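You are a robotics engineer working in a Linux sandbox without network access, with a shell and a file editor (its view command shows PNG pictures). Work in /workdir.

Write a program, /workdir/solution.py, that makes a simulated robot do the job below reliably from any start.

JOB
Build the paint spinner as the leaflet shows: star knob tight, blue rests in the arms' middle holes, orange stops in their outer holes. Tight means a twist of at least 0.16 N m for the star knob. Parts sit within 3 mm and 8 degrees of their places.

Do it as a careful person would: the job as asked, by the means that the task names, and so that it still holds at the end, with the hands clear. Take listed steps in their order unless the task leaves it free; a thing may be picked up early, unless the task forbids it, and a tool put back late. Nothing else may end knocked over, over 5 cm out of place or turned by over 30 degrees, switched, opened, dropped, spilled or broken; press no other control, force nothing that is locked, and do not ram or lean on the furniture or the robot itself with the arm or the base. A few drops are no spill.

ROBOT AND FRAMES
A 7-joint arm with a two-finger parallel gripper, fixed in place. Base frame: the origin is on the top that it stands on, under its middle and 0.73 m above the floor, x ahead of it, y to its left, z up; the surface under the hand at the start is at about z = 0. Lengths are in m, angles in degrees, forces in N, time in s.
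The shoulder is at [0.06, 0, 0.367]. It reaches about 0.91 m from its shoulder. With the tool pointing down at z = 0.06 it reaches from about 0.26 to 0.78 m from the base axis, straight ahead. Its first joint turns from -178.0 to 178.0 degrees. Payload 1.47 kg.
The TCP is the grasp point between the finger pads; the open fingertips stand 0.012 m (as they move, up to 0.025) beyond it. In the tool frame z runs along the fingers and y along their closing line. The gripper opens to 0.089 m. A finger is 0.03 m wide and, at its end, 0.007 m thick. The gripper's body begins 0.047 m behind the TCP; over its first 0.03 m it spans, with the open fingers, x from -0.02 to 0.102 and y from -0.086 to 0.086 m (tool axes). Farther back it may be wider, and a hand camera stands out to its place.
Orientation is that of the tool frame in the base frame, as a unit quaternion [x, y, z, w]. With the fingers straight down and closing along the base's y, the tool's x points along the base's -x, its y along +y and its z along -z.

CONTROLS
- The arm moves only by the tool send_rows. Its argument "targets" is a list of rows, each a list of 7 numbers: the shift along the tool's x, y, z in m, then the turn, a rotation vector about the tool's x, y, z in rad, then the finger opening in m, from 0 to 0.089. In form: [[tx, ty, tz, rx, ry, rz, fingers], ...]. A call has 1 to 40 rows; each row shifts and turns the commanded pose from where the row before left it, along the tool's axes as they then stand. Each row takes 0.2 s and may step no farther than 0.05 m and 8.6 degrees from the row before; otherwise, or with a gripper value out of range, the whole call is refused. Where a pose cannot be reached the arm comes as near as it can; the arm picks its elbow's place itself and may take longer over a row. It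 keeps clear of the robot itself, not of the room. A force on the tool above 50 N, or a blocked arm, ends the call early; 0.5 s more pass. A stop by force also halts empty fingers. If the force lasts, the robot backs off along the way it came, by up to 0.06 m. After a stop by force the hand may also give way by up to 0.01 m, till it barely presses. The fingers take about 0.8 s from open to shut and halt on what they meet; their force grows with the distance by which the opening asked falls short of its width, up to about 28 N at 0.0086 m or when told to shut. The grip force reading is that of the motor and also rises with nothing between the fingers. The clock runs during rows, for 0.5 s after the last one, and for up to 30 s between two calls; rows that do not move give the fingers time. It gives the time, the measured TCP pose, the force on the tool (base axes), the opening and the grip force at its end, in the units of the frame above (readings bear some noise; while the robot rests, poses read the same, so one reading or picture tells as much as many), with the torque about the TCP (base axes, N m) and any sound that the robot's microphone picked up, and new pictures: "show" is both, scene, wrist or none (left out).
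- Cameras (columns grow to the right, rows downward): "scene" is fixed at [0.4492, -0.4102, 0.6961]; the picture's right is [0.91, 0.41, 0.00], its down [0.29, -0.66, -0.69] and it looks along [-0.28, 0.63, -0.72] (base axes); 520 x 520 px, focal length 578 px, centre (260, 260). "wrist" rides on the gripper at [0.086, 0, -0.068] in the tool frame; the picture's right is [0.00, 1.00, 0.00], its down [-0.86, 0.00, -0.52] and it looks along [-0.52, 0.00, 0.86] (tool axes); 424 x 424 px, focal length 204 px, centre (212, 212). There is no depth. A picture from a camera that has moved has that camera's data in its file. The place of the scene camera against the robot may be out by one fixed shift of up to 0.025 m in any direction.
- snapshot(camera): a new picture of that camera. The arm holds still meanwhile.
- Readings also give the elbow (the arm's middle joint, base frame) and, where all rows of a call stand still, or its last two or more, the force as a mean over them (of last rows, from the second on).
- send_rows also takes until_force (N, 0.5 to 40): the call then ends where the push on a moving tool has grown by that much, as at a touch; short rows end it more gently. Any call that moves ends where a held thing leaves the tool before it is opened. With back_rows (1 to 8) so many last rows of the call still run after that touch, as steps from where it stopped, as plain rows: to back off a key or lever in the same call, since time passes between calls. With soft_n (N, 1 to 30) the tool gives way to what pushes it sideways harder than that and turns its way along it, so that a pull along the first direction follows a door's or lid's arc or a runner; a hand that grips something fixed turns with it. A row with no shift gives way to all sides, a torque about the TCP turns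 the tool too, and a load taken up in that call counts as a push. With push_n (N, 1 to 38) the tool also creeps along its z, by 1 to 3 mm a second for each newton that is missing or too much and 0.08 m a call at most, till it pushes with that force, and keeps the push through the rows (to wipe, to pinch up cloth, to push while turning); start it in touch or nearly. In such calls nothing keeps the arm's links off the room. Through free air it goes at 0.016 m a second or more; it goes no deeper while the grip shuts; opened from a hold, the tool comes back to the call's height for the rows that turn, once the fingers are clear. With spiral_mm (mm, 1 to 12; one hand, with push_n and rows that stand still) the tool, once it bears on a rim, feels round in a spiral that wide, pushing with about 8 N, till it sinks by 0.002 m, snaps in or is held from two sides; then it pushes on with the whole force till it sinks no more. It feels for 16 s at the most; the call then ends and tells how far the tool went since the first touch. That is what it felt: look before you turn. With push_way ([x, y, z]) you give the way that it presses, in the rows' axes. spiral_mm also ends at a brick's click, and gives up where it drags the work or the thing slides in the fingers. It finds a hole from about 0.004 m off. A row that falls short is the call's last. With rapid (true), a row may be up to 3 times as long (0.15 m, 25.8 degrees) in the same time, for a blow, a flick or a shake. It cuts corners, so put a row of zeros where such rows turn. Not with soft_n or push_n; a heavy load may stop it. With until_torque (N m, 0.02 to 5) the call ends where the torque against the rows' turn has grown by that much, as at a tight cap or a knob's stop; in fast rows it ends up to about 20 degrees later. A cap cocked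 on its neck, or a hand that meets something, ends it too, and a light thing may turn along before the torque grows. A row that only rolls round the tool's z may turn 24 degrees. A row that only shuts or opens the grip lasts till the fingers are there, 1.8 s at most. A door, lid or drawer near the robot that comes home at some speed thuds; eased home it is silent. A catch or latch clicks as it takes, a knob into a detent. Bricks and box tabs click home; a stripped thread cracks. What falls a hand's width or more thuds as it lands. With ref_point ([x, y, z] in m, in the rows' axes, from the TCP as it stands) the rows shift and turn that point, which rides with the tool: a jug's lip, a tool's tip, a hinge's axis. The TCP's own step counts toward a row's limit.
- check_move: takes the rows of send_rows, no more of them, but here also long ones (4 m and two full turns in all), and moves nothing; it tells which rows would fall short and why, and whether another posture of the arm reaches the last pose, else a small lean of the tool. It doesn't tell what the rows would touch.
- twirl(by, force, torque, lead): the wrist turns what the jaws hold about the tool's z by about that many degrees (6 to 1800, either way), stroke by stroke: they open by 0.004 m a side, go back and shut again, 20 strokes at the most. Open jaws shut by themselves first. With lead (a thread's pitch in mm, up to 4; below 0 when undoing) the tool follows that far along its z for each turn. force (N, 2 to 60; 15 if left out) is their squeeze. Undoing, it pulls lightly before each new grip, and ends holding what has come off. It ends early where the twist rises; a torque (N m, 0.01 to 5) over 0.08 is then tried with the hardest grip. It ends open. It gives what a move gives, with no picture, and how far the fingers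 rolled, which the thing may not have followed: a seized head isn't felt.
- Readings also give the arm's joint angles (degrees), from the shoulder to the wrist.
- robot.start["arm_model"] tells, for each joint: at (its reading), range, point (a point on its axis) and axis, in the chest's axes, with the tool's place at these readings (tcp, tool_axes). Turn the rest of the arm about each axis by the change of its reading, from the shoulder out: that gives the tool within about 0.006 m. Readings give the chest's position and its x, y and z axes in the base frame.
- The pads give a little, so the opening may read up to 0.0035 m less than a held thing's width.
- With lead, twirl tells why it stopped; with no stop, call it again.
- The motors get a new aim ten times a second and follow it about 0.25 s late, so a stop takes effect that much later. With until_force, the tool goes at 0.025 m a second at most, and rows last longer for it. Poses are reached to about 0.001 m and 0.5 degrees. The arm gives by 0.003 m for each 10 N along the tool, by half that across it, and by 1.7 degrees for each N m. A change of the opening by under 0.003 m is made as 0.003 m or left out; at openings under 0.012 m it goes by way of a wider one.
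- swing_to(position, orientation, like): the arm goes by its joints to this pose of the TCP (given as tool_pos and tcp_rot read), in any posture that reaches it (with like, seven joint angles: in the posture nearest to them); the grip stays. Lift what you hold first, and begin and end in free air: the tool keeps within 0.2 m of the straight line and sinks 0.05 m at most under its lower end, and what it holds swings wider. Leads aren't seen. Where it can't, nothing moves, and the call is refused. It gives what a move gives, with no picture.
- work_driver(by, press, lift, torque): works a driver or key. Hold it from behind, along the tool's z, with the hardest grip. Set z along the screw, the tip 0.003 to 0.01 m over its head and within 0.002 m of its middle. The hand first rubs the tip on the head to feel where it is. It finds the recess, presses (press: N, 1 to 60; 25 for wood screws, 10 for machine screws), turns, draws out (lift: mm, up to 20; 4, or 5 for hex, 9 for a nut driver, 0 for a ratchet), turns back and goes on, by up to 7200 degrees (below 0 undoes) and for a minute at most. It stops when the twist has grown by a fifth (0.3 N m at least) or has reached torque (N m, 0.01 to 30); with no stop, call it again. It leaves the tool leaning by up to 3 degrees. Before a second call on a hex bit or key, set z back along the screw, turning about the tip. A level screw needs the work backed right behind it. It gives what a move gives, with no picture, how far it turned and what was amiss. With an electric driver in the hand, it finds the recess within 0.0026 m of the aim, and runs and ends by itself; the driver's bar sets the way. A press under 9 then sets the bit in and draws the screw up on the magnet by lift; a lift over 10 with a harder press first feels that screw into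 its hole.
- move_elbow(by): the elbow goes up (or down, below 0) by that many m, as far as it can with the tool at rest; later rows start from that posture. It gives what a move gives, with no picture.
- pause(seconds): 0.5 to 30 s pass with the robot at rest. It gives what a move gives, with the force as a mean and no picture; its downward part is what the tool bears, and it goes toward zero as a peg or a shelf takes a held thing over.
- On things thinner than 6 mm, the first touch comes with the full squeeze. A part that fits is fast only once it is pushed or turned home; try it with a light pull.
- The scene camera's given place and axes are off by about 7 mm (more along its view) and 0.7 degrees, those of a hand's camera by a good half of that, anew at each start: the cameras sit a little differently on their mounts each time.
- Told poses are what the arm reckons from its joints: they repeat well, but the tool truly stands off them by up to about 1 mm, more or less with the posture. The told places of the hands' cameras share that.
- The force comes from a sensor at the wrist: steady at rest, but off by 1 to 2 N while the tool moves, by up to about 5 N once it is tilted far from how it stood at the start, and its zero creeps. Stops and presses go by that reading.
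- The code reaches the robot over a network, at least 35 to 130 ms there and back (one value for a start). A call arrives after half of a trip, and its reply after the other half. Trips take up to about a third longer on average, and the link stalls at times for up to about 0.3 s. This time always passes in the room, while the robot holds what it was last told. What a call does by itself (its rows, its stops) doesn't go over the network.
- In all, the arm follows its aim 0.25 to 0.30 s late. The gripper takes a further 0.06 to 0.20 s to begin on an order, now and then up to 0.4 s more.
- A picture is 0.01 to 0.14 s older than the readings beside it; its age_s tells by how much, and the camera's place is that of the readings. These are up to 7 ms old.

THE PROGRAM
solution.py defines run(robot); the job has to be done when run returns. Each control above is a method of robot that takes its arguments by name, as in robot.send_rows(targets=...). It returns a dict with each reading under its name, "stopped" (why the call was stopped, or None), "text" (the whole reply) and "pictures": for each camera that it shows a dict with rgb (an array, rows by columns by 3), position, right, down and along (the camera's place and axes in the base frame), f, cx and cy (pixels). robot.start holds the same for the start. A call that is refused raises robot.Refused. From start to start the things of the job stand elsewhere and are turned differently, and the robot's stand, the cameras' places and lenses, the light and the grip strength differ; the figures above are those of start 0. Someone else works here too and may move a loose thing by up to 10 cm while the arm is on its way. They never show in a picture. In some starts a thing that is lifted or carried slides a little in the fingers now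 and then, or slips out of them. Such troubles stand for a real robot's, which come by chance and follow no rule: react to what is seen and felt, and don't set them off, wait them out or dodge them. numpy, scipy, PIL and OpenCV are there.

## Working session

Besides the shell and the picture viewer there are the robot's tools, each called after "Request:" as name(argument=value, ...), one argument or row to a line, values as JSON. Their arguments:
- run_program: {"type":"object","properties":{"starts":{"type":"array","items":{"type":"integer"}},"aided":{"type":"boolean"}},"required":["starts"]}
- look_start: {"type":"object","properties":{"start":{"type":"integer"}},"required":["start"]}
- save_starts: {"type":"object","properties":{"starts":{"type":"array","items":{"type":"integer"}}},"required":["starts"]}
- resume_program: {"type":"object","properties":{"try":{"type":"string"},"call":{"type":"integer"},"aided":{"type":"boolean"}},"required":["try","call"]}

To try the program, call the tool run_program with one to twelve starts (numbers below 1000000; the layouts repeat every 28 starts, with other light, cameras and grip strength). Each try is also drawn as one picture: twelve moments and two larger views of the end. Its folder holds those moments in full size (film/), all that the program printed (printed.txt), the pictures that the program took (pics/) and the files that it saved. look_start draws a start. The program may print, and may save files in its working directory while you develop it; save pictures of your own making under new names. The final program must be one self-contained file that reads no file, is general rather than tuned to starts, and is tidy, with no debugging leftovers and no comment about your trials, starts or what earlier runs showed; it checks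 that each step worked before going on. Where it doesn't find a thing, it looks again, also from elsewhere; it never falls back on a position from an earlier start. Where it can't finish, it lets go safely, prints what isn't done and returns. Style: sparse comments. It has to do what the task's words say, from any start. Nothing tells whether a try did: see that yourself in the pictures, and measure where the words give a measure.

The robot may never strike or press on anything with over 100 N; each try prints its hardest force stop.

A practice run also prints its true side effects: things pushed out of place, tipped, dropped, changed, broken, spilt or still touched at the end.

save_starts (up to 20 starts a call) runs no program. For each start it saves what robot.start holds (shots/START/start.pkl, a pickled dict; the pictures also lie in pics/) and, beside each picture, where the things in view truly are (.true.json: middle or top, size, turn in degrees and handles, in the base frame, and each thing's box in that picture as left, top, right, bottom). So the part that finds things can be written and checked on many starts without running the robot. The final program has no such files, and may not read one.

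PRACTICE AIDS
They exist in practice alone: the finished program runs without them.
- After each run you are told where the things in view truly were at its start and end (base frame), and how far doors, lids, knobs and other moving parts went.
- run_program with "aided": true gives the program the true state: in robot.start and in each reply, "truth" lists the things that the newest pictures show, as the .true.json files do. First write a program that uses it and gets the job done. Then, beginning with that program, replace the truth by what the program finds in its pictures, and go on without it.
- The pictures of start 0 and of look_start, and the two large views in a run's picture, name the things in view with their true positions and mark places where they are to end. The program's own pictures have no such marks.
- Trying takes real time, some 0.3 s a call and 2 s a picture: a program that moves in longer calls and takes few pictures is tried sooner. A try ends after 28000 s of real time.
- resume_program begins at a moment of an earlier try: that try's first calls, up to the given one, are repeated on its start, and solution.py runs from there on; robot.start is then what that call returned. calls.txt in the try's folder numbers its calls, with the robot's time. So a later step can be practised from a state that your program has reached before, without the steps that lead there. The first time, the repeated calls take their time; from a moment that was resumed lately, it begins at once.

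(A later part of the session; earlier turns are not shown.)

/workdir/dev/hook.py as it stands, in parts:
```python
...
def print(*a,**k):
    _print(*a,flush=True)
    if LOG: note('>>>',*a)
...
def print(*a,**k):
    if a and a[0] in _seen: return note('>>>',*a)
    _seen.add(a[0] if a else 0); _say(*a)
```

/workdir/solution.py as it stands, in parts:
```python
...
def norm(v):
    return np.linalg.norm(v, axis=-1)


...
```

Request:
run_program(
  starts=[156,157,158,159,160,161,162,163,164,165,166,167],
)

```text
start 156: the program ran to its end; ended at 926 s after 542 calls; force stops 0; side effects: none; picture: runs/068_start156/film.png
truly, at the start (base frame, m): spinner foot middle [0.33, 0.29, 0.043], turned 0.0 degrees; thrust bearing middle [0.125, 0.445, 0.013], turned -93.0 degrees; spinner hub middle [0.19, 0.329, 0.022], turned -147.0 degrees; spinner arm middle [0.019, 0.324, 0.015], turned 87.0 degrees; spinner arm middle [0.074, 0.321, 0.015], turned 87.0 degrees; blue canvas rest middle [0.611, 0.189, 0.017], turned -15.0 degrees; blue canvas rest middle [0.52, 0.246, 0.027], turned 0.0 degrees; blue canvas rest middle [0.52, 0.294, 0.027], turned 0.0 degrees; blue canvas rest middle [0.48, 0.36, 0.017], turned 52.0 degrees; orange canvas stop middle [0.57, 0.198, 0.034], turned 0.0 degrees; orange canvas stop middle [0.57, 0.246, 0.034], turned 0.0 degrees; orange canvas stop middle [0.57, 0.294, 0.034], turned 0.0 degrees; orange canvas stop middle [0.57, 0.342, 0.034], turned 0.0 degrees; star knob middle [0.246, 0.421, 0.012], turned 176.0 degrees; spinner parts board middle [0.086, 0.32, 0.004], turned -3.0 degrees; spinner leaflet middle [0.427, 0.599, 0.133], turned 2.0 degrees
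truly, at the end (base frame, m): spinner foot middle [0.33, 0.29, 0.043], turned 0.0 degrees; spinner hub middle [0.33, 0.29, 0.052], turned -90.0 degrees; spinner arm middle [0.33, 0.29, 0.065], turned 89.0 degrees; spinner arm middle [0.331, 0.289, 0.065], turned -1.0 degrees; blue canvas rest middle [0.331, 0.37, 0.077], turned 80.0 degrees; blue canvas rest middle [0.41, 0.288, 0.077], turned -22.0 degrees; blue canvas rest middle [0.33, 0.21, 0.077], turned 57.0 degrees; blue canvas rest middle [0.251, 0.29, 0.077], turned 40.0 degrees; orange canvas stop middle [0.332, 0.399, 0.084], turned 49.0 degrees; orange canvas stop middle [0.329, 0.18, 0.084], turned 44.0 degrees; orange canvas stop middle [0.221, 0.29, 0.084], turned -25.0 degrees; orange canvas stop middle [0.441, 0.289, 0.084], turned -42.0 degrees; star knob middle [0.33, 0.29, 0.085], turned -148.0 degrees; spinner parts board middle [0.086, 0.32, 0.004], turned -3.0 degrees; peg board middle [0.545, 0.27, 0.011], turned 0.0 degrees; spinner leaflet middle [0.427, 0.599, 0.133], turned 2.0 degrees
Trying again: the arm has shifted
Trying again: the arm is not where it was
The paint spinner is built.

start 157: the program ran to its end; ended at 1209 s after 814 calls; force stops 0; side effects: none; picture: runs/068_start157/film.png
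truly, at the start (base frame, m): spinner foot middle [0.226, 0.184, 0.043], turned -45.0 degrees; thrust bearing middle [0.026, 0.25, 0.013], turned -45.0 degrees; spinner hub middle [0.112, 0.286, 0.024], turned 132.0 degrees; spinner arm middle [0.069, 0.49, 0.015], turned 33.0 degrees; spinner arm middle [0.04, 0.364, 0.015], turned 45.0 degrees; blue canvas rest middle [0.288, -0.064, 0.017], turned 49.0 degrees; blue canvas rest middle [0.33, 0.025, 0.027], turned -49.0 degrees; blue canvas rest middle [0.367, 0.057, 0.027], turned -49.0 degrees; blue canvas rest middle [0.403, 0.088, 0.027], turned -49.0 degrees; orange canvas stop middle [0.327, -0.044, 0.034], turned -49.0 degrees; orange canvas stop middle [0.363, -0.013, 0.034], turned -49.0 degrees; orange canvas stop middle [0.399, 0.019, 0.034], turned -49.0 degrees; orange canvas stop middle [0.383, 0.126, 0.024], turned -1.0 degrees; star knob middle [0.16, 0.338, 0.02], turned 14.0 degrees; peg board middle [0.365, 0.022, 0.011], turned -49.0 degrees; red tea towel middle [0.56, -0.097, 0.019], its own corners [[0.561, -0.046, 0.001], [0.475, -0.085, 0.024], [0.479, -0.14, 0.003], [0.655, -0.185, 0.001]], 33% lying open
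truly, at the end (base frame, m): spinner foot middle [0.247, 0.221, 0.043], turned -45.0 degrees; spinner hub middle [0.247, 0.221, 0.052], turned 66.0 degrees; spinner arm middle [0.248, 0.222, 0.065], turned 66.0 degrees; spinner arm middle [0.247, 0.221, 0.065], turned -24.0 degrees; blue canvas rest middle [0.215, 0.149, 0.077], turned 123.0 degrees; blue canvas rest middle [0.281, 0.294, 0.077], turned 21.0 degrees; blue canvas rest middle [0.175, 0.254, 0.077], turned 116.0 degrees; blue canvas rest middle [0.32, 0.188, 0.077], turned -59.0 degrees; orange canvas stop middle [0.293, 0.322, 0.084], turned 22.0 degrees; orange canvas stop middle [0.348, 0.175, 0.084], turned -69.0 degrees; orange canvas stop middle [0.147, 0.267, 0.084], turned 99.0 degrees; orange canvas stop middle [0.202, 0.121, 0.084], turned 77.0 degrees; star knob middle [0.247, 0.221, 0.085], turned -9.0 degrees; spinner leaflet middle [0.483, 0.36, 0.133], turned -42.0 degrees; peg board middle [0.365, 0.022, 0.011], turned -49.0 degrees; spinner parts board middle [0.049, 0.355, 0.004], turned -45.0 degrees
Trying again: the arm does not go in
Trying again: the blue rest is not where it was
Trying again: the blue rest is not where it was
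The paint spinner is built.

start 158: the program ran to its end; ended at 1046 s after 614 calls; force stops 0; side effects: none; picture: runs/068_start158/film.png
truly, at the start (base frame, m): spinner foot middle [0.226, 0.184, 0.043], turned -45.0 degrees; spinner hub middle [0.098, 0.323, 0.024], turned 144.0 degrees; spinner arm middle [0.016, 0.414, 0.015], turned 41.0 degrees; spinner arm middle [0.052, 0.372, 0.015], turned 41.0 degrees; blue canvas rest middle [0.285, 0.005, 0.027], turned -54.0 degrees; blue canvas rest middle [0.323, 0.033, 0.027], turned -54.0 degrees; blue canvas rest middle [0.362, 0.061, 0.027], turned -54.0 degrees; blue canvas rest middle [0.52, 0.122, 0.011], turned -43.0 degrees; orange canvas stop middle [0.314, -0.036, 0.034], turned -54.0 degrees; orange canvas stop middle [0.353, -0.007, 0.034], turned -54.0 degrees; orange canvas stop middle [0.392, 0.021, 0.034], turned -54.0 degrees; orange canvas stop middle [0.43, 0.049, 0.034], turned -54.0 degrees; star knob middle [0.216, 0.387, 0.02], turned -116.0 degrees; spinner leaflet middle [0.473, 0.354, 0.133], turned -41.0 degrees; spinner parts board middle [0.06, 0.363, 0.004], turned -49.0 degrees; yellow t-shirt middle [-0.054, 0.575, 0.031], its own corners (two of the hem, then the upper outer ends) [[-0.084, 0.589, 0.009], [-0.071, 0.566, 0.001], [-0.073, 0.472, 0.001], [-0.002, 0.664, 0.002]], the middle of its top edge [-0.011, 0.556, 0.002], 21% lying open
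truly, at the end (base frame, m): spinner foot middle [0.258, 0.216, 0.043], turned -45.0 degrees; spinner hub middle [0.259, 0.216, 0.052], turned 147.0 degrees; spinner arm middle [0.258, 0.215, 0.065], turned 57.0 degrees; spinner arm middle [0.258, 0.216, 0.065], turned -33.0 degrees; blue canvas rest middle [0.191, 0.259, 0.077], turned 111.0 degrees; blue canvas rest middle [0.302, 0.282, 0.077], turned 22.0 degrees; blue canvas rest middle [0.325, 0.173, 0.077], turned -69.0 degrees; blue canvas rest middle [0.215, 0.148, 0.077], turned -101.0 degrees; orange canvas stop middle [0.318, 0.308, 0.084], turned 8.0 degrees; orange canvas stop middle [0.35, 0.157, 0.084], turned -81.0 degrees; orange canvas stop middle [0.198, 0.123, 0.084], turned 0.0 degrees; orange canvas stop middle [0.166, 0.275, 0.084], turned 80.0 degrees; star knob middle [0.258, 0.216, 0.085], turned -144.0 degrees; spinner parts board middle [0.06, 0.363, 0.004], turned -49.0 degrees; spinner leaflet middle [0.473, 0.354, 0.133], turned -41.0 degrees; peg board middle [0.357, 0.027, 0.011], turned -54.0 degrees
Trying again: the arm stopped on its way: stopped in row 3: the held thing left the tool; the commanded pose is now the measured one
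Trying again: no way to bring the blue rest to its seat
Trying again: no way to bring the blue rest to its seat
The paint spinner is built.

start 159: the program ran to its end; ended at 945 s after 549 calls; force stops 0; side effects: none; picture: runs/068_start159/film.png
truly, at the start (base frame, m): spinner foot middle [0.226, 0.184, 0.043], turned -45.0 degrees; thrust bearing middle [0.043, 0.251, 0.013], turned -41.0 degrees; spinner hub middle [0.16, 0.363, 0.024], turned -21.0 degrees; spinner arm middle [0.007, 0.402, 0.015], turned 49.0 degrees; spinner arm middle [0.049, 0.365, 0.015], turned 49.0 degrees; blue canvas rest middle [0.285, 0.008, 0.027], turned -53.0 degrees; blue canvas rest middle [0.323, 0.037, 0.027], turned -53.0 degrees; blue canvas rest middle [0.361, 0.066, 0.027], turned -53.0 degrees; blue canvas rest middle [0.399, 0.096, 0.027], turned -53.0 degrees; orange canvas stop middle [0.315, -0.032, 0.034], turned -53.0 degrees; orange canvas stop middle [0.353, -0.002, 0.034], turned -53.0 degrees; orange canvas stop middle [0.391, 0.027, 0.034], turned -53.0 degrees; orange canvas stop middle [0.429, 0.056, 0.034], turned -53.0 degrees; star knob middle [0.228, 0.41, 0.015], turned 130.0 degrees; spinner leaflet middle [0.494, 0.312, 0.133], turned -50.0 degrees; spinner parts board middle [0.058, 0.357, 0.004], turned -41.0 degrees
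truly, at the end (base frame, m): spinner foot middle [0.256, 0.215, 0.043], turned -44.0 degrees; spinner hub middle [0.257, 0.215, 0.052], turned -31.0 degrees; spinner arm middle [0.257, 0.215, 0.065], turned 59.0 degrees; spinner arm middle [0.256, 0.215, 0.065], turned 149.0 degrees; blue canvas rest middle [0.297, 0.283, 0.077], turned 27.0 degrees; blue canvas rest middle [0.325, 0.174, 0.077], turned -66.0 degrees; blue canvas rest middle [0.216, 0.146, 0.077], turned 28.0 degrees; blue canvas rest middle [0.188, 0.256, 0.077], turned 114.0 degrees; orange canvas stop middle [0.313, 0.309, 0.084], turned 13.0 degrees; orange canvas stop middle [0.35, 0.159, 0.084], turned -87.0 degrees; orange canvas stop middle [0.2, 0.121, 0.084], turned 3.0 degrees; orange canvas stop middle [0.162, 0.272, 0.084], turned 84.0 degrees; star knob middle [0.256, 0.215, 0.085], turned -6.0 degrees; spinner leaflet middle [0.494, 0.312, 0.133], turned -50.0 degrees; spinner parts board middle [0.058, 0.357, 0.004], turned -41.0 degrees; peg board middle [0.357, 0.032, 0.011], turned -53.0 degrees
Trying again: the fingers missed the arm
Trying again: the arm is not where it was
The paint spinner is built.

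start 160: the program ran to its end; ended at 1012 s after 571 calls; force stops 0; side effects: none; picture: runs/068_start160/film.png
truly, at the start (base frame, m): spinner foot middle [0.29, -0.43, 0.043], turned -90.0 degrees; thrust bearing middle [0.192, -0.221, 0.013], turned -91.0 degrees; spinner hub middle [0.289, -0.224, 0.024], turned 162.0 degrees; spinner arm middle [0.284, -0.097, 0.015], turned -1.0 degrees; spinner arm middle [0.283, -0.153, 0.015], turned -1.0 degrees; blue canvas rest middle [0.175, -0.581, 0.011], turned -162.0 degrees; blue canvas rest middle [0.246, -0.62, 0.027], turned -90.0 degrees; blue canvas rest middle [0.304, -0.713, 0.017], turned 112.0 degrees; blue canvas rest middle [0.378, -0.702, 0.017], turned -66.0 degrees; orange canvas stop middle [0.198, -0.67, 0.034], turned -90.0 degrees; orange canvas stop middle [0.246, -0.67, 0.034], turned -90.0 degrees; orange canvas stop middle [0.294, -0.67, 0.034], turned -90.0 degrees; orange canvas stop middle [0.378, -0.659, 0.024], turned -157.0 degrees; star knob middle [0.377, -0.299, 0.012], turned -108.0 degrees; peg board middle [0.27, -0.645, 0.011], turned -90.0 degrees
truly, at the end (base frame, m): spinner foot middle [0.29, -0.43, 0.043], turned -90.0 degrees; spinner hub middle [0.29, -0.43, 0.052], turned 179.0 degrees; spinner arm middle [0.29, -0.43, 0.065], turned -91.0 degrees; spinner arm middle [0.29, -0.43, 0.065], turned -1.0 degrees; blue canvas rest middle [0.289, -0.51, 0.077], turned 72.0 degrees; blue canvas rest middle [0.292, -0.351, 0.077], turned -115.0 degrees; blue canvas rest middle [0.211, -0.429, 0.077], turned -172.0 degrees; blue canvas rest middle [0.37, -0.432, 0.077], turned 11.0 degrees; orange canvas stop middle [0.289, -0.54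, 0.084], turned -139.0 degrees; orange canvas stop middle [0.293, -0.32, 0.084], turned -165.0 degrees; orange canvas stop middle [0.181, -0.428, 0.084], turned -54.0 degrees; orange canvas stop middle [0.401, -0.432, 0.084], turned -49.0 degrees; star knob middle [0.29, -0.43, 0.085], turned -133.0 degrees; peg board middle [0.27, -0.645, 0.011], turned -90.0 degrees; spinner leaflet middle [0.576, -0.432, 0.133], turned -98.0 degrees; spinner parts board middle [0.283, -0.165, 0.004], turned -91.0 degrees
Trying again: no way to take the blue rest
Trying again: no loose blue rest is to be seen
Trying again: no loose blue rest is to be seen
The paint spinner is built.

start 161: the program ran to its end; ended at 854 s after 522 calls; force stops 1, the hardest at 50 N; side effects: none; picture: runs/068_start161/film.png
truly, at the start (base frame, m): spinner foot middle [0.226, 0.184, 0.043], turned -45.0 degrees; thrust bearing middle [0.038, 0.245, 0.013], turned -39.0 degrees; spinner hub middle [0.087, 0.309, 0.024], turned -39.0 degrees; spinner arm middle [0.008, 0.417, 0.015], turned 50.0 degrees; spinner arm middle [0.041, 0.359, 0.015], turned 51.0 degrees; blue canvas rest middle [0.299, -0.02, 0.027], turned -43.0 degrees; blue canvas rest middle [0.332, 0.015, 0.027], turned -43.0 degrees; blue canvas rest middle [0.365, 0.05, 0.027], turned -43.0 degrees; blue canvas rest middle [0.469, 0.026, 0.017], turned -92.0 degrees; orange canvas stop middle [0.335, -0.055, 0.034], turned -43.0 degrees; orange canvas stop middle [0.368, -0.02, 0.034], turned -43.0 degrees; orange canvas stop middle [0.401, 0.015, 0.034], turned -43.0 degrees; orange canvas stop middle [0.434, 0.05, 0.034], turned -43.0 degrees; star knob middle [0.164, 0.429, 0.02], turned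 173.0 degrees; spinner leaflet middle [0.441, 0.353, 0.133], turned -44.0 degrees
truly, at the end (base frame, m): spinner foot middle [0.253, 0.215, 0.043], turned -45.0 degrees; spinner hub middle [0.254, 0.216, 0.052], turned -122.0 degrees; spinner arm middle [0.253, 0.216, 0.065], turned 58.0 degrees; spinner arm middle [0.253, 0.216, 0.065], turned -32.0 degrees; blue canvas rest middle [0.321, 0.174, 0.077], turned -74.0 degrees; blue canvas rest middle [0.186, 0.258, 0.077], turned 113.0 degrees; blue canvas rest middle [0.21, 0.148, 0.077], turned 25.0 degrees; blue canvas rest middle [0.296, 0.283, 0.077], turned -18.0 degrees; orange canvas stop middle [0.347, 0.158, 0.084], turned -77.0 degrees; orange canvas stop middle [0.16, 0.274, 0.084], turned 111.0 degrees; orange canvas stop middle [0.194, 0.123, 0.084], turned -10.0 degrees; orange canvas stop middle [0.312, 0.309, 0.084], turned 2.0 degrees; star knob middle [0.253, 0.215, 0.085], turned 142.0 degrees; spinner leaflet middle [0.441, 0.353, 0.133], turned -44.0 degrees; peg board middle [0.367, 0.015, 0.011], turned -43.0 degrees; spinner parts board middle [0.05, 0.352, 0.004], turned -39.0 degrees
The paint spinner is built.

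start 162: the program ran to its end; ended at 872 s after 479 calls; force stops 0; side effects: none; picture: runs/068_start162/film.png
truly, at the start (base frame, m): spinner foot middle [0.226, 0.184, 0.043], turned -45.0 degrees; spinner hub middle [0.098, 0.307, 0.024], turned -21.0 degrees; spinner arm middle [-0.001, 0.403, 0.015], turned 42.0 degrees; spinner arm middle [0.037, 0.361, 0.015], turned 42.0 degrees; blue canvas rest middle [0.252, 0.0, 0.017], turned 43.0 degrees; blue canvas rest middle [0.395, -0.046, 0.017], turned 145.0 degrees; blue canvas rest middle [0.363, 0.052, 0.027], turned -45.0 degrees; blue canvas rest middle [0.403, 0.143, 0.017], turned -46.0 degrees; orange canvas stop middle [0.304, -0.086, 0.01], turned -57.0 degrees; orange canvas stop middle [0.365, -0.017, 0.034], turned -45.0 degrees; orange canvas stop middle [0.399, 0.017, 0.034], turned -45.0 degrees; orange canvas stop middle [0.433, 0.051, 0.034], turned -45.0 degrees; star knob middle [0.183, 0.369, 0.02], turned -51.0 degrees; spinner leaflet middle [0.349, 0.449, 0.133], turned -42.0 degrees; peg board middle [0.364, 0.018, 0.011], turned -45.0 degrees
truly, at the end (base frame, m): spinner foot middle [0.246, 0.22, 0.043], turned -46.0 degrees; spinner hub middle [0.246, 0.22, 0.052], turned -25.0 degrees; spinner arm middle [0.246, 0.22, 0.065], turned 65.0 degrees; spinner arm middle [0.246, 0.22, 0.065], turned -25.0 degrees; blue canvas rest middle [0.212, 0.148, 0.077], turned 92.0 degrees; blue canvas rest middle [0.279, 0.293, 0.077], turned -99.0 degrees; blue canvas rest middle [0.319, 0.187, 0.077], turned -62.0 degrees; blue canvas rest middle [0.173, 0.254, 0.077], turned 109.0 degrees; orange canvas stop middle [0.346, 0.175, 0.084], turned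 -55.0 degrees; orange canvas stop middle [0.293, 0.32, 0.084], turned 14.0 degrees; orange canvas stop middle [0.147, 0.266, 0.084], turned 111.0 degrees; orange canvas stop middle [0.2, 0.121, 0.084], turned 9.0 degrees; star knob middle [0.246, 0.22, 0.085], turned -68.0 degrees; peg board middle [0.364, 0.018, 0.011], turned -45.0 degrees; spinner leaflet middle [0.349, 0.449, 0.133], turned -42.0 degrees; red tea towel middle [0.56, -0.097, 0.019], its own corners [[0.561, -0.046, 0.001], [0.475, -0.085, 0.024], [0.479, -0.14, 0.003], [0.655, -0.185, 0.001]], 33% lying open
The paint spinner is built.

start 163: the program ran to its end; ended at 939 s after 525 calls; force stops 0; side effects: none; picture: runs/068_start163/film.png
truly, at the start (base frame, m): spinner foot middle [0.226, 0.184, 0.043], turned -45.0 degrees; thrust bearing middle [0.107, 0.296, 0.013], turned 42.0 degrees; spinner hub middle [0.215, 0.427, 0.022], turned -27.0 degrees; spinner arm middle [0.014, 0.453, 0.013], turned -135.0 degrees; spinner arm middle [0.059, 0.373, 0.015], turned 45.0 degrees; blue canvas rest middle [0.261, -0.031, 0.017], turned -79.0 degrees; blue canvas rest middle [0.33, 0.018, 0.027], turned -45.0 degrees; blue canvas rest middle [0.461, 0.042, 0.025], turned 130.0 degrees; blue canvas rest middle [0.432, 0.102, 0.017], turned 155.0 degrees; orange canvas stop middle [0.331, -0.051, 0.034], turned -45.0 degrees; orange canvas stop middle [0.365, -0.017, 0.034], turned -45.0 degrees; orange canvas stop middle [0.399, 0.017, 0.034], turned -45.0 degrees; orange canvas stop middle [0.372, 0.12, 0.024], turned -168.0 degrees; star knob middle [0.163, 0.381, 0.02], turned -45.0 degrees; red tea towel middle [0.56, -0.097, 0.019], its own corners [[0.561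, -0.046, 0.001], [0.475, -0.085, 0.024], [0.479, -0.14, 0.003], [0.655, -0.185, 0.001]], 33% lying open; peg board middle [0.364, 0.018, 0.011], turned -45.0 degrees
truly, at the end (base frame, m): spinner foot middle [0.248, 0.222, 0.043], turned -45.0 degrees; spinner hub middle [0.248, 0.223, 0.052], turned 162.0 degrees; spinner arm middle [0.248, 0.223, 0.065], turned 73.0 degrees; spinner arm middle [0.248, 0.222, 0.065], turned -17.0 degrees; blue canvas rest middle [0.224, 0.147, 0.077], turned -43.0 degrees; blue canvas rest middle [0.172, 0.246, 0.077], turned -56.0 degrees; blue canvas rest middle [0.271, 0.299, 0.077], turned -140.0 degrees; blue canvas rest middle [0.324, 0.199, 0.077], turned 89.0 degrees; orange canvas stop middle [0.28, 0.328, 0.084], turned 28.0 degrees; orange canvas stop middle [0.353, 0.19, 0.084], turned -65.0 degrees; orange canvas stop middle [0.143, 0.256, 0.084], turned -62.0 degrees; orange canvas stop middle [0.216, 0.118, 0.084], turned -78.0 degrees; star knob middle [0.248, 0.222, 0.085], turned -70.0 degrees; peg board middle [0.364, 0.018, 0.011], turned -45.0 degrees; spinner leaflet middle [0.458, 0.395, 0.133], turned -45.0 degrees; spinner parts board middle [0.067, 0.364, 0.004], turned -45.0 degrees
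The paint spinner is built.

start 164: the program ran to its end; ended at 903 s after 514 calls; force stops 0; side effects: none; picture: runs/068_start164/film.png
truly, at the start (base frame, m): spinner foot middle [0.226, 0.184, 0.043], turned -45.0 degrees; thrust bearing middle [0.038, 0.253, 0.013], turned -41.0 degrees; spinner hub middle [0.109, 0.299, 0.024], turned -58.0 degrees; spinner arm middle [0.002, 0.403, 0.015], turned 49.0 degrees; spinner arm middle [0.044, 0.367, 0.015], turned 49.0 degrees; blue canvas rest middle [0.356, -0.076, 0.017], turned 54.0 degrees; blue canvas rest middle [0.33, 0.018, 0.027], turned -45.0 degrees; blue canvas rest middle [0.363, 0.052, 0.027], turned -45.0 degrees; blue canvas rest middle [0.42, 0.102, 0.025], turned 44.0 degrees; orange canvas stop middle [0.331, -0.051, 0.034], turned -45.0 degrees; orange canvas stop middle [0.365, -0.017, 0.034], turned -45.0 degrees; orange canvas stop middle [0.399, 0.017, 0.034], turned -45.0 degrees; orange canvas stop middle [0.38, 0.13, 0.024], turned -18.0 degrees; star knob middle [0.242, 0.386, 0.012], turned -91.0 degrees; spinner parts board middle [0.053, 0.359, 0.004], turned -41.0 degrees; spinner leaflet middle [0.419, 0.424, 0.133], turned -46.0 degrees
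truly, at the end (base frame, m): spinner foot middle [0.246, 0.22, 0.043], turned -44.0 degrees; spinner hub middle [0.246, 0.219, 0.052], turned -114.0 degrees; spinner arm middle [0.246, 0.22, 0.065], turned 65.0 degrees; spinner arm middle [0.246, 0.22, 0.065], turned -25.0 degrees; blue canvas rest middle [0.28, 0.292, 0.077], turned 164.0 degrees; blue canvas rest middle [0.318, 0.186, 0.077], turned -62.0 degrees; blue canvas rest middle [0.173, 0.253, 0.077], turned 113.0 degrees; blue canvas rest middle [0.212, 0.147, 0.077], turned 88.0 degrees; orange canvas stop middle [0.293, 0.32, 0.084], turned 26.0 degrees; orange canvas stop middle [0.345, 0.173, 0.084], turned -69.0 degrees; orange canvas stop middle [0.146, 0.266, 0.084], turned 115.0 degrees; orange canvas stop middle [0.199, 0.121, 0.084], turned 55.0 degrees; star knob middle [0.246, 0.22, 0.085], turned -130.0 degrees; peg board middle [0.364, 0.018, 0.011], turned -45.0 degrees; spinner leaflet middle [0.419, 0.424, 0.133], turned -46.0 degrees; spinner parts board middle [0.053, 0.359, 0.004], turned -41.0 degrees
Trying again: the fingers met something on their way to the bearing
Trying again: the bearing is not where it was
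The paint spinner is built.

start 165: the program ran to its end; ended at 849 s after 504 calls; force stops 0; side effects: none; picture: runs/068_start165/film.png
truly, at the start (base frame, m): spinner foot middle [0.226, 0.184, 0.043], turned -45.0 degrees; thrust bearing middle [0.017, 0.275, 0.013], turned -47.0 degrees; spinner hub middle [0.073, 0.332, 0.024], turned -47.0 degrees; spinner arm middle [-0.004, 0.428, 0.015], turned 43.0 degrees; spinner arm middle [0.034, 0.387, 0.015], turned 43.0 degrees; blue canvas rest middle [0.243, -0.015, 0.017], turned 142.0 degrees; blue canvas rest middle [0.33, 0.018, 0.027], turned -45.0 degrees; blue canvas rest middle [0.363, 0.052, 0.027], turned -45.0 degrees; blue canvas rest middle [0.397, 0.086, 0.027], turned -45.0 degrees; orange canvas stop middle [0.331, -0.051, 0.034], turned -45.0 degrees; orange canvas stop middle [0.365, -0.017, 0.034], turned -45.0 degrees; orange canvas stop middle [0.399, 0.017, 0.034], turned -45.0 degrees; orange canvas stop middle [0.433, 0.051, 0.034], turned -45.0 degrees; star knob middle [0.17, 0.433, 0.02], turned 115.0 degrees; spinner leaflet middle [0.391, 0.471, 0.133], turned -45.0 degrees
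truly, at the end (base frame, m): spinner foot middle [0.258, 0.215, 0.043], turned -45.0 degrees; spinner hub middle [0.258, 0.215, 0.052], turned -117.0 degrees; spinner arm middle [0.258, 0.215, 0.065], turned 62.0 degrees; spinner arm middle [0.258, 0.215, 0.065], turned -27.0 degrees; blue canvas rest middle [0.296, 0.286, 0.077], turned -177.0 degrees; blue canvas rest middle [0.329, 0.179, 0.077], turned -62.0 degrees; blue canvas rest middle [0.187, 0.252, 0.077], turned 108.0 degrees; blue canvas rest middle [0.221, 0.145, 0.077], turned 36.0 degrees; orange canvas stop middle [0.31, 0.312, 0.084], turned 26.0 degrees; orange canvas stop middle [0.356, 0.165, 0.084], turned -67.0 degrees; orange canvas stop middle [0.161, 0.266, 0.084], turned 113.0 degrees; orange canvas stop middle [0.207, 0.118, 0.084], turned 2.0 degrees; star knob middle [0.258, 0.215, 0.085], turned 97.0 degrees; spinner leaflet middle [0.391, 0.471, 0.133], turned -45.0 degrees; spinner parts board middle [0.042, 0.379, 0.004], turned -47.0 degrees; peg board middle [0.364, 0.018, 0.011], turned -45.0 degrees
Trying again: the fingers met something on their way to the arm
The paint spinner is built.

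start 166: the program ran to its end; ended at 943 s after 574 calls; force stops 0; side effects: none; picture: runs/068_start166/film.png
truly, at the start (base frame, m): spinner foot middle [0.226, 0.184, 0.043], turned -45.0 degrees; spinner hub middle [0.093, 0.313, 0.024], turned -50.0 degrees; spinner arm middle [0.021, 0.413, 0.015], turned 40.0 degrees; spinner arm middle [0.057, 0.371, 0.015], turned 40.0 degrees; blue canvas rest middle [0.314, -0.094, 0.017], turned 99.0 degrees; blue canvas rest middle [0.331, 0.013, 0.027], turned -42.0 degrees; blue canvas rest middle [0.436, 0.002, 0.017], turned -50.0 degrees; blue canvas rest middle [0.395, 0.084, 0.027], turned -42.0 degrees; orange canvas stop middle [0.336, -0.056, 0.034], turned -42.0 degrees; orange canvas stop middle [0.368, -0.02, 0.034], turned -42.0 degrees; orange canvas stop middle [0.4, 0.015, 0.034], turned -42.0 degrees; orange canvas stop middle [0.456, 0.109, 0.008], turned 132.0 degrees; star knob middle [0.177, 0.339, 0.02], turned 132.0 degrees; peg board middle [0.366, 0.014, 0.011], turned -42.0 degrees; red tea towel middle [0.56, -0.097, 0.019], its own corners [[0.561, -0.046, 0.001], [0.475, -0.085, 0.024], [0.479, -0.14, 0.003], [0.655, -0.185, 0.001]], 33% lying open; spinner leaflet middle [0.509, 0.278, 0.133], turned -48.0 degrees
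truly, at the end (base frame, m): spinner foot middle [0.258, 0.215, 0.043], turned -47.0 degrees; spinner hub middle [0.258, 0.215, 0.052], turned -120.0 degrees; spinner arm middle [0.259, 0.215, 0.065], turned 60.0 degrees; spinner arm middle [0.259, 0.215, 0.065], turned -29.0 degrees; blue canvas rest middle [0.328, 0.176, 0.077], turned 33.0 degrees; blue canvas rest middle [0.219, 0.146, 0.077], turned 30.0 degrees; blue canvas rest middle [0.189, 0.254, 0.077], turned -28.0 degrees; blue canvas rest middle [0.298, 0.285, 0.077], turned 21.0 degrees; orange canvas stop middle [0.163, 0.269, 0.084], turned 113.0 degrees; orange canvas stop middle [0.204, 0.12, 0.084], turned -4.0 degrees; orange canvas stop middle [0.313, 0.311, 0.084], turned 14.0 degrees; orange canvas stop middle [0.354, 0.161, 0.084], turned -55.0 degrees; star knob middle [0.258, 0.215, 0.085], turned 110.0 degrees; spinner parts board middle [0.065, 0.362, 0.004], turned -50.0 degrees; spinner leaflet middle [0.509, 0.278, 0.133], turned -48.0 degrees; peg board middle [0.366, 0.015, 0.011], turned -42.0 degrees
Trying again: the arm stopped on its way: stopped in row 2: the held thing left the tool; the commanded pose is now the measured one
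The paint spinner is built.

start 167: the program ran to its end; ended at 845 s after 486 calls; force stops 0; side effects: none; picture: runs/068_start167/film.png
truly, at the start (base frame, m): spinner foot middle [0.226, 0.184, 0.043], turned -45.0 degrees; thrust bearing middle [0.033, 0.248, 0.013], turned -47.0 degrees; spinner hub middle [0.116, 0.289, 0.024], turned 128.0 degrees; spinner arm middle [0.028, 0.426, 0.015], turned 48.0 degrees; spinner arm middle [0.051, 0.36, 0.015], turned 43.0 degrees; blue canvas rest middle [0.241, -0.025, 0.017], turned -110.0 degrees; blue canvas rest middle [0.394, -0.047, 0.017], turned 131.0 degrees; blue canvas rest middle [0.363, 0.052, 0.027], turned -45.0 degrees; blue canvas rest middle [0.399, 0.147, 0.017], turned 111.0 degrees; orange canvas stop middle [0.331, -0.051, 0.034], turned -45.0 degrees; orange canvas stop middle [0.365, -0.017, 0.034], turned -45.0 degrees; orange canvas stop middle [0.399, 0.017, 0.034], turned -45.0 degrees; orange canvas stop middle [0.433, 0.051, 0.034], turned -45.0 degrees; star knob middle [0.183, 0.396, 0.02], turned 86.0 degrees; peg board middle [0.364, 0.018, 0.011], turned -45.0 degrees; red tea towel middle [0.56, -0.097, 0.019], its own corners [[0.561, -0.046, 0.001], [0.475, -0.085, 0.024], [0.479, -0.14, 0.003], [0.655, -0.185, 0.001]], 33% lying open
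truly, at the end (base frame, m): spinner foot middle [0.248, 0.223, 0.043], turned -47.0 degrees; spinner hub middle [0.247, 0.223, 0.052], turned 69.0 degrees; spinner arm middle [0.248, 0.223, 0.065], turned 69.0 degrees; spinner arm middle [0.248, 0.223, 0.065], turned -21.0 degrees; blue canvas rest middle [0.219, 0.149, 0.077], turned -8.0 degrees; blue canvas rest middle [0.276, 0.299, 0.077], turned -104.0 degrees; blue canvas rest middle [0.322, 0.194, 0.077], turned -64.0 degrees; blue canvas rest middle [0.173, 0.252, 0.077], turned 92.0 degrees; orange canvas stop middle [0.286, 0.326, 0.084], turned 21.0 degrees; orange canvas stop middle [0.35, 0.183, 0.084], turned -62.0 degrees; orange canvas stop middle [0.145, 0.263, 0.084], turned 106.0 degrees; orange canvas stop middle [0.209, 0.12, 0.084], turned 11.0 degrees; star knob middle [0.248, 0.223, 0.085], turned 65.0 degrees; spinner leaflet middle [0.383, 0.457, 0.133], turned -44.0 degrees; peg board middle [0.364, 0.018, 0.011], turned -45.0 degrees; spinner parts board middle [0.059, 0.352, 0.004], turned -47.0 degrees
The paint spinner is built.
```

```bash
cd /workdir && cmp solution.py solution_061.py && echo "final build in place" && cat > dev/end068.py <<'EOF'
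import numpy as np
E = {
156: ((.33,.29),(89,-1),[(.331,.37),(.41,.288),(.33,.21),(.251,.29)],[(.332,.399),(.329,.18),(.221,.29),(.441,.289)]),
157: ((.247,.221),(66,-24),[(.215,.149),(.281,.294),(.175,.254),(.32,.188)],[(.293,.322),(.348,.175),(.147,.267),(.202,.121)]),
158: ((.258,.216),(57,-33),[(.191,.259),(.302,.282),(.325,.173),(.215,.148)],[(.318,.308),(.35,.157),(.198,.123),(.166,.275)]),
159: ((.256,.215),(59,149),[(.297,.283),(.325,.174),(.216,.146),(.188,.256)],[(.313,.309),(.35,.159),(.2,.121),(.162,.272)]),
160: ((.29,-.43),(-91,-1),[(.289,-.51),(.292,-.351),(.211,-.429),(.37,-.432)],[(.289,-.54),(.293,-.32),(.181,-.428),(.401,-.432)]),
161: ((.253,.215),(58,-32),[(.321,.174),(.186,.258),(.21,.148),(.296,.283)],[(.347,.158),(.16,.274),(.194,.123),(.312,.309)]),
162: ((.246,.22),(65,-25),[(.212,.148),(.279,.293),(.319,.187),(.173,.254)],[(.346,.175),(.293,.32),(.147,.266),(.2,.121)]),
163: ((.248,.222),(73,-17),[(.224,.147),(.172,.246),(.271,.299),(.324,.199)],[(.28,.328),(.353,.19),(.143,.256),(.216,.118)]),
164: ((.246,.22),(65,-25),[(.28,.292),(.318,.186),(.173,.253),(.212,.147)],[(.293,.32),(.345,.173),(.146,.266),(.199,.121)]),
165: ((.258,.215),(62,-27),[(.296,.286),(.329,.179),(.187,.252),(.221,.145)],[(.31,.312),(.356,.165),(.161,.266),(.207,.118)]),
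166: ((.258,.215),(60,-29),[(.328,.176),(.219,.146),(.189,.254),(.298,.285)],[(.163,.269),(.204,.12),(.313,.311),(.354,.161)]),
167: ((.248,.223),(69,-21),[(.219,.149),(.276,.299),(.322,.194),(.173,.252)],[(.286,.326),(.35,.183),(.145,.263),(.209,.12)]),
}
for s,(c,arms,rests,stops) in E.items():
    worst = 0
    for pegs,r in ((rests,.08),(stops,.11)):
        holes = np.array([np.add(c, r*np.array([np.cos(np.radians(a+k)),np.sin(np.radians(a+k))])) for a in arms for k in (0,180)])
        d = np.linalg.norm(np.array(pegs)[:,None]-holes,axis=-1)
        assert sorted(d.argmin(1))==[0,1,2,3]
        worst = max(worst, d.min(1).max())
    print(s, 'arms cross at', abs(arms[0]-arms[1])%180, 'worst peg miss mm', round(worst*1000,1))
EOF
python3 dev/end068.py; ls runs/068_start161/film; sed -n 30,75p runs/068_start161/calls.txt
```

```text
final build in place
156 arms cross at 90 worst peg miss mm 2.2
157 arms cross at 90 worst peg miss mm 1.5
158 arms cross at 90 worst peg miss mm 1.2
159 arms cross at 90 worst peg miss mm 1.3
160 arms cross at 90 worst peg miss mm 1.2
161 arms cross at 90 worst peg miss mm 1.5
162 arms cross at 90 worst peg miss mm 1.5
163 arms cross at 90 worst peg miss mm 1.8
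164 arms cross at 90 worst peg miss mm 0.9
165 arms cross at 89 worst peg miss mm 1.5
166 arms cross at 89 worst peg miss mm 1.4
167 arms cross at 90 worst peg miss mm 1.5
00_0s.png
01_39s.png
02_81s.png
03_104s.png
04_138s.png
05_177s.png
06_232s.png
07_289s.png
08_357s.png
09_550s.png
10_720s.png
11_854s.png
30 57.5 s snapshot
31 60.8 s swing_to
32 60.8 s snapshot
33 73.8 s swing_to
34 73.9 s snapshot
35 77.1 s swing_to
36 77.2 s snapshot
37 78.7 s send_rows
38 81.0 s swing_to
39 81.1 s check_move
40 81.2 s snapshot
41 83.5 s send_rows
42 87.3 s send_rows
43 88.1 s send_rows
44 88.9 s send_rows
45 89.9 s send_rows
46 91.1 s send_rows
47 92.5 s send_rows
48 94.8 s send_rows
49 96.0 s send_rows
50 98.4 s send_rows
51 99.5 s send_rows
52 100.8 s swing_to
53 100.9 s snapshot
54 104.0 s swing_to
55 104.0 s snapshot
56 105.2 s send_rows
57 106.6 s swing_to
58 106.7 s check_move
59 106.7 s snapshot
60 109.1 s send_rows
61 112.9 s send_rows
62 113.7 s send_rows
63 114.5 s send_rows
64 115.7 s send_rows
65 116.9 s send_rows
66 118.3 s send_rows
67 122.1 s send_rows
68 124.1 s send_rows
69 126.5 s send_rows
70 127.5 s send_rows
71 129.0 s swing_to
72 129.1 s snapshot
73 132.2 s swing_to
74 132.2 s snapshot
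75 134.4 s swing_to
```

View /workdir/runs/068_start161/film.png

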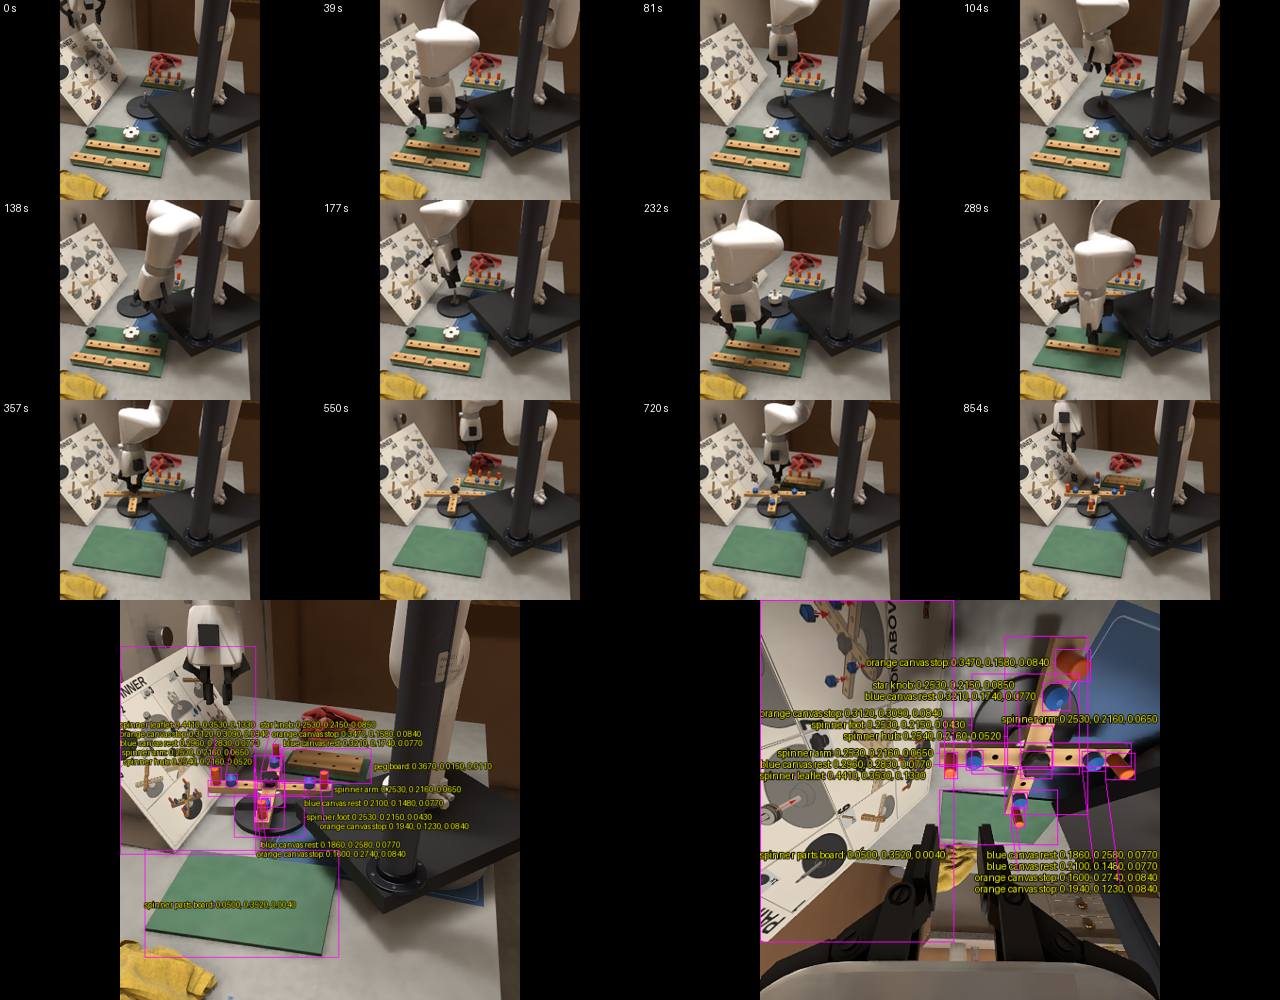

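View /workdir/runs/068_start158/film.png

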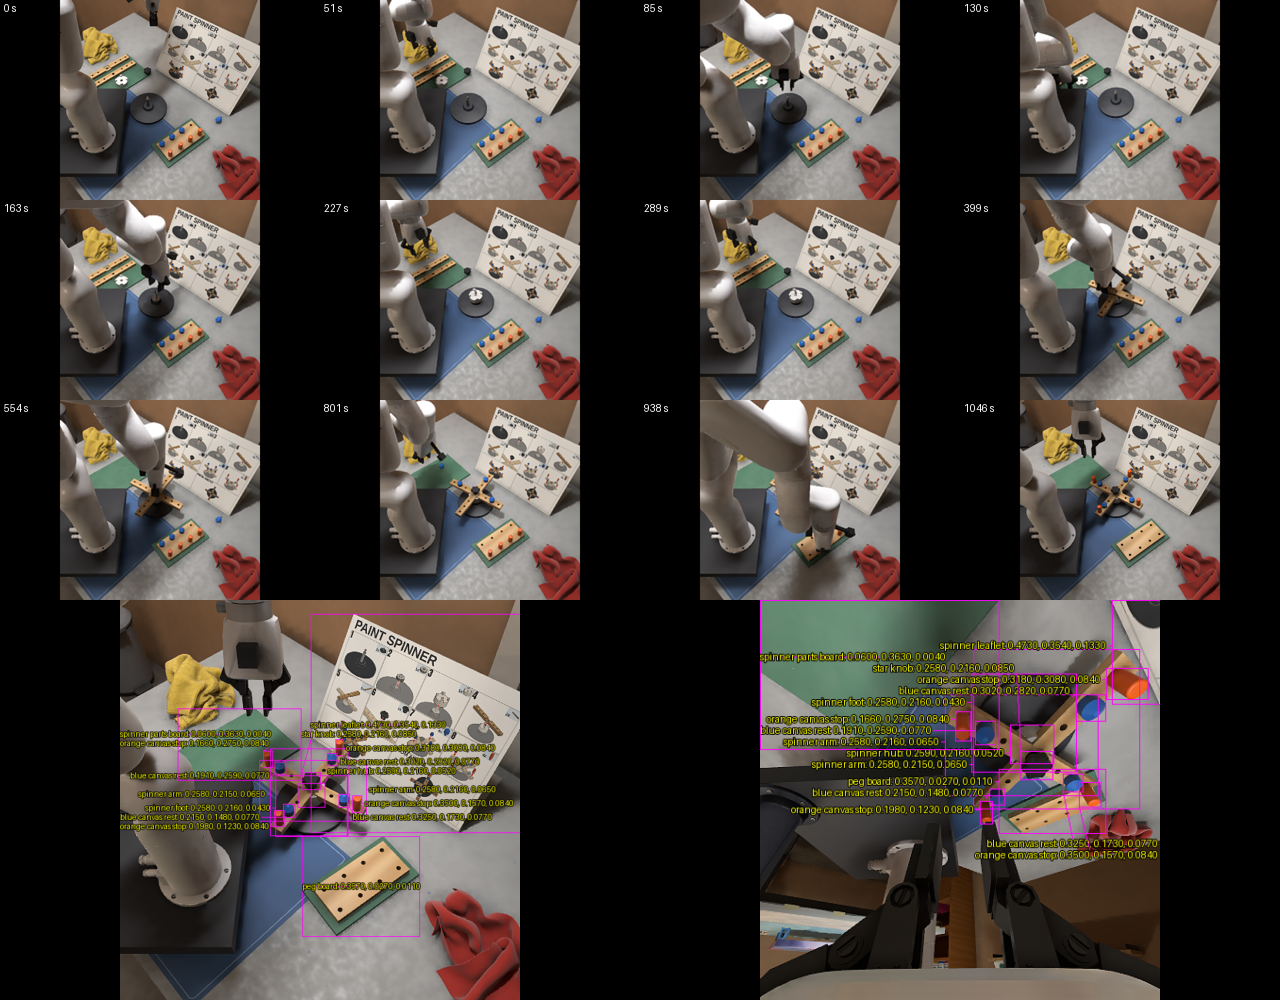

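```bash
cd /workdir && cat > solution.py <<'EOF'
def run(robot):
    print(robot.start["text"][:900])
EOF
```

```text
(no output)
```

Request:
resume_program(
  try="068_start161",
  call=48,
)

```text
start 161: the program ran to its end; ended at 95 s after 0 calls; force stops 1, the hardest at 50 N; side effects: sp foot is still touched; picture: runs/069_start161/film.png
truly, at the start (base frame, m): spinner foot middle [0.226, 0.184, 0.043], turned -45.0 degrees; thrust bearing middle [0.038, 0.245, 0.013], turned -39.0 degrees; spinner hub middle [0.087, 0.309, 0.024], turned -39.0 degrees; spinner arm middle [0.008, 0.417, 0.015], turned 50.0 degrees; spinner arm middle [0.041, 0.359, 0.015], turned 51.0 degrees; blue canvas rest middle [0.299, -0.02, 0.027], turned -43.0 degrees; blue canvas rest middle [0.332, 0.015, 0.027], turned -43.0 degrees; blue canvas rest middle [0.365, 0.05, 0.027], turned -43.0 degrees; blue canvas rest middle [0.469, 0.026, 0.017], turned -92.0 degrees; orange canvas stop middle [0.335, -0.055, 0.034], turned -43.0 degrees; orange canvas stop middle [0.368, -0.02, 0.034], turned -43.0 degrees; orange canvas stop middle [0.401, 0.015, 0.034], turned -43.0 degrees; orange canvas stop middle [0.434, 0.05, 0.034], turned -43.0 degrees; star knob middle [0.164, 0.429, 0.02], turned 173.0 degrees; spinner leaflet middle [0.441, 0.353, 0.133], turned -44.0 degrees
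truly, at the end (base frame, m): spinner foot middle [0.232, 0.195, 0.043], turned -45.0 degrees; thrust bearing middle [0.038, 0.245, 0.013], turned -39.0 degrees; spinner hub middle [0.087, 0.309, 0.024], turned -39.0 degrees; spinner arm middle [0.008, 0.417, 0.015], turned 50.0 degrees; spinner arm middle [0.041, 0.359, 0.015], turned 51.0 degrees; blue canvas rest middle [0.299, -0.02, 0.027], turned -43.0 degrees; blue canvas rest middle [0.332, 0.015, 0.027], turned -43.0 degrees; blue canvas rest middle [0.365, 0.05, 0.027], turned -43.0 degrees; orange canvas stop middle [0.335, -0.055, 0.034], turned -43.0 degrees; orange canvas stop middle [0.368, -0.02, 0.034], turned -43.0 degrees; orange canvas stop middle [0.401, 0.015, 0.034], turned -43.0 degrees; star knob middle [0.164, 0.429, 0.02], turned 173.0 degrees; peg board middle [0.366, 0.015, 0.011], turned -43.0 degrees; spinner parts board middle [0.05, 0.352, 0.004], turned -39.0 degrees; spinner leaflet middle [0.441, 0.353, 0.133], turned -44.0 degrees; red tea towel middle [0.56, -0.097, 0.019], its own corners [[0.561, -0.046, 0.001], [0.475, -0.085, 0.024], [0.479, -0.14, 0.003], [0.655, -0.185, 0.001]], 33% lying open
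time_s: 94.8
tool_pos: [0.2324, 0.1951, 0.076]
tcp_rot: [0.966, -0.257, -0.003, 0.003]
contact_force: [-1.9, -2.4, -2.4]
ft_torque: [0.03, 0.0, -0.01]
width: 0.0115
grip_force: 27.6
joint angles: [45.1, 3.9, 3.1, 169.9, -0.8, 6.6, 78.8]
elbow: [0.1091, 0.053, 0.656]
joints allow a turn about the tool's z of: [140.0, -300.0]
chest position: [-0.0, -0.0001, 0.367]
chest axes: [[1.0, 0.0, 0.0], [0.0, 1.0, 0.0], [0.0, 0.0, 1.0]]
stops so far: 1, the hardest at 50 N
stopped in row 9: the force on the tool passed its limit at 50 N (the readings are from after the stop); the commanded pose is now the measured one
```

```bash
cd /workdir && cp solution_061.py solution.py && cmp solution.py runs/068_start167/solution.py && echo "solution.py is the file that ran in 068" && python3 -c "import ast;ast.parse(open('solution.py').read());print('parses')" && grep -nE "open\(|truth|pickle|imwrite|\.save\(|VERBOSE|STOP_AT" solution.py; grep -h "Trying again" runs/061_start*/printed.txt runs/068_start*/printed.txt | sort | uniq -c | sort -rn; grep -l "held thing left\|slipped" runs/061_start*/printed.txt runs/068_start*/printed.txt; grep -l "met something" runs/061_start*/printed.txt runs/068_start*/printed.txt
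```

```text
solution.py is the file that ran in 068
parses
     35 Trying again: no loose orange stop is to be seen
      2 Trying again: the blue rest is not where it was
      2 Trying again: the arm stopped on its way: stopped in row 2: the held thing left the tool; the commanded pose is now the measured one
      2 Trying again: the arm is not where it was
      2 Trying again: no way to bring the blue rest to its seat
      2 Trying again: no loose blue rest is to be seen
      1 Trying again: the fingers missed the arm
      1 Trying again: the fingers met something on their way to the bearing
      1 Trying again: the fingers met something on their way to the arm
      1 Trying again: the bearing is not where it was
      1 Trying again: the arm stopped on its way: the held thing left the tool; the commanded pose is now the measured one
      1 Trying again: the arm stopped on its way: stopped in row 3: the held thing left the tool; the commanded pose is now the measured one
      1 Trying again: the arm has shifted
      1 Trying again: the arm does not go in
      1 Trying again: no way to take the blue rest
runs/061_start147/printed.txt
runs/061_start149/printed.txt
runs/068_start158/printed.txt
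runs/068_start166/printed.txt
runs/068_start164/printed.txt
runs/068_start165/printed.txt
```

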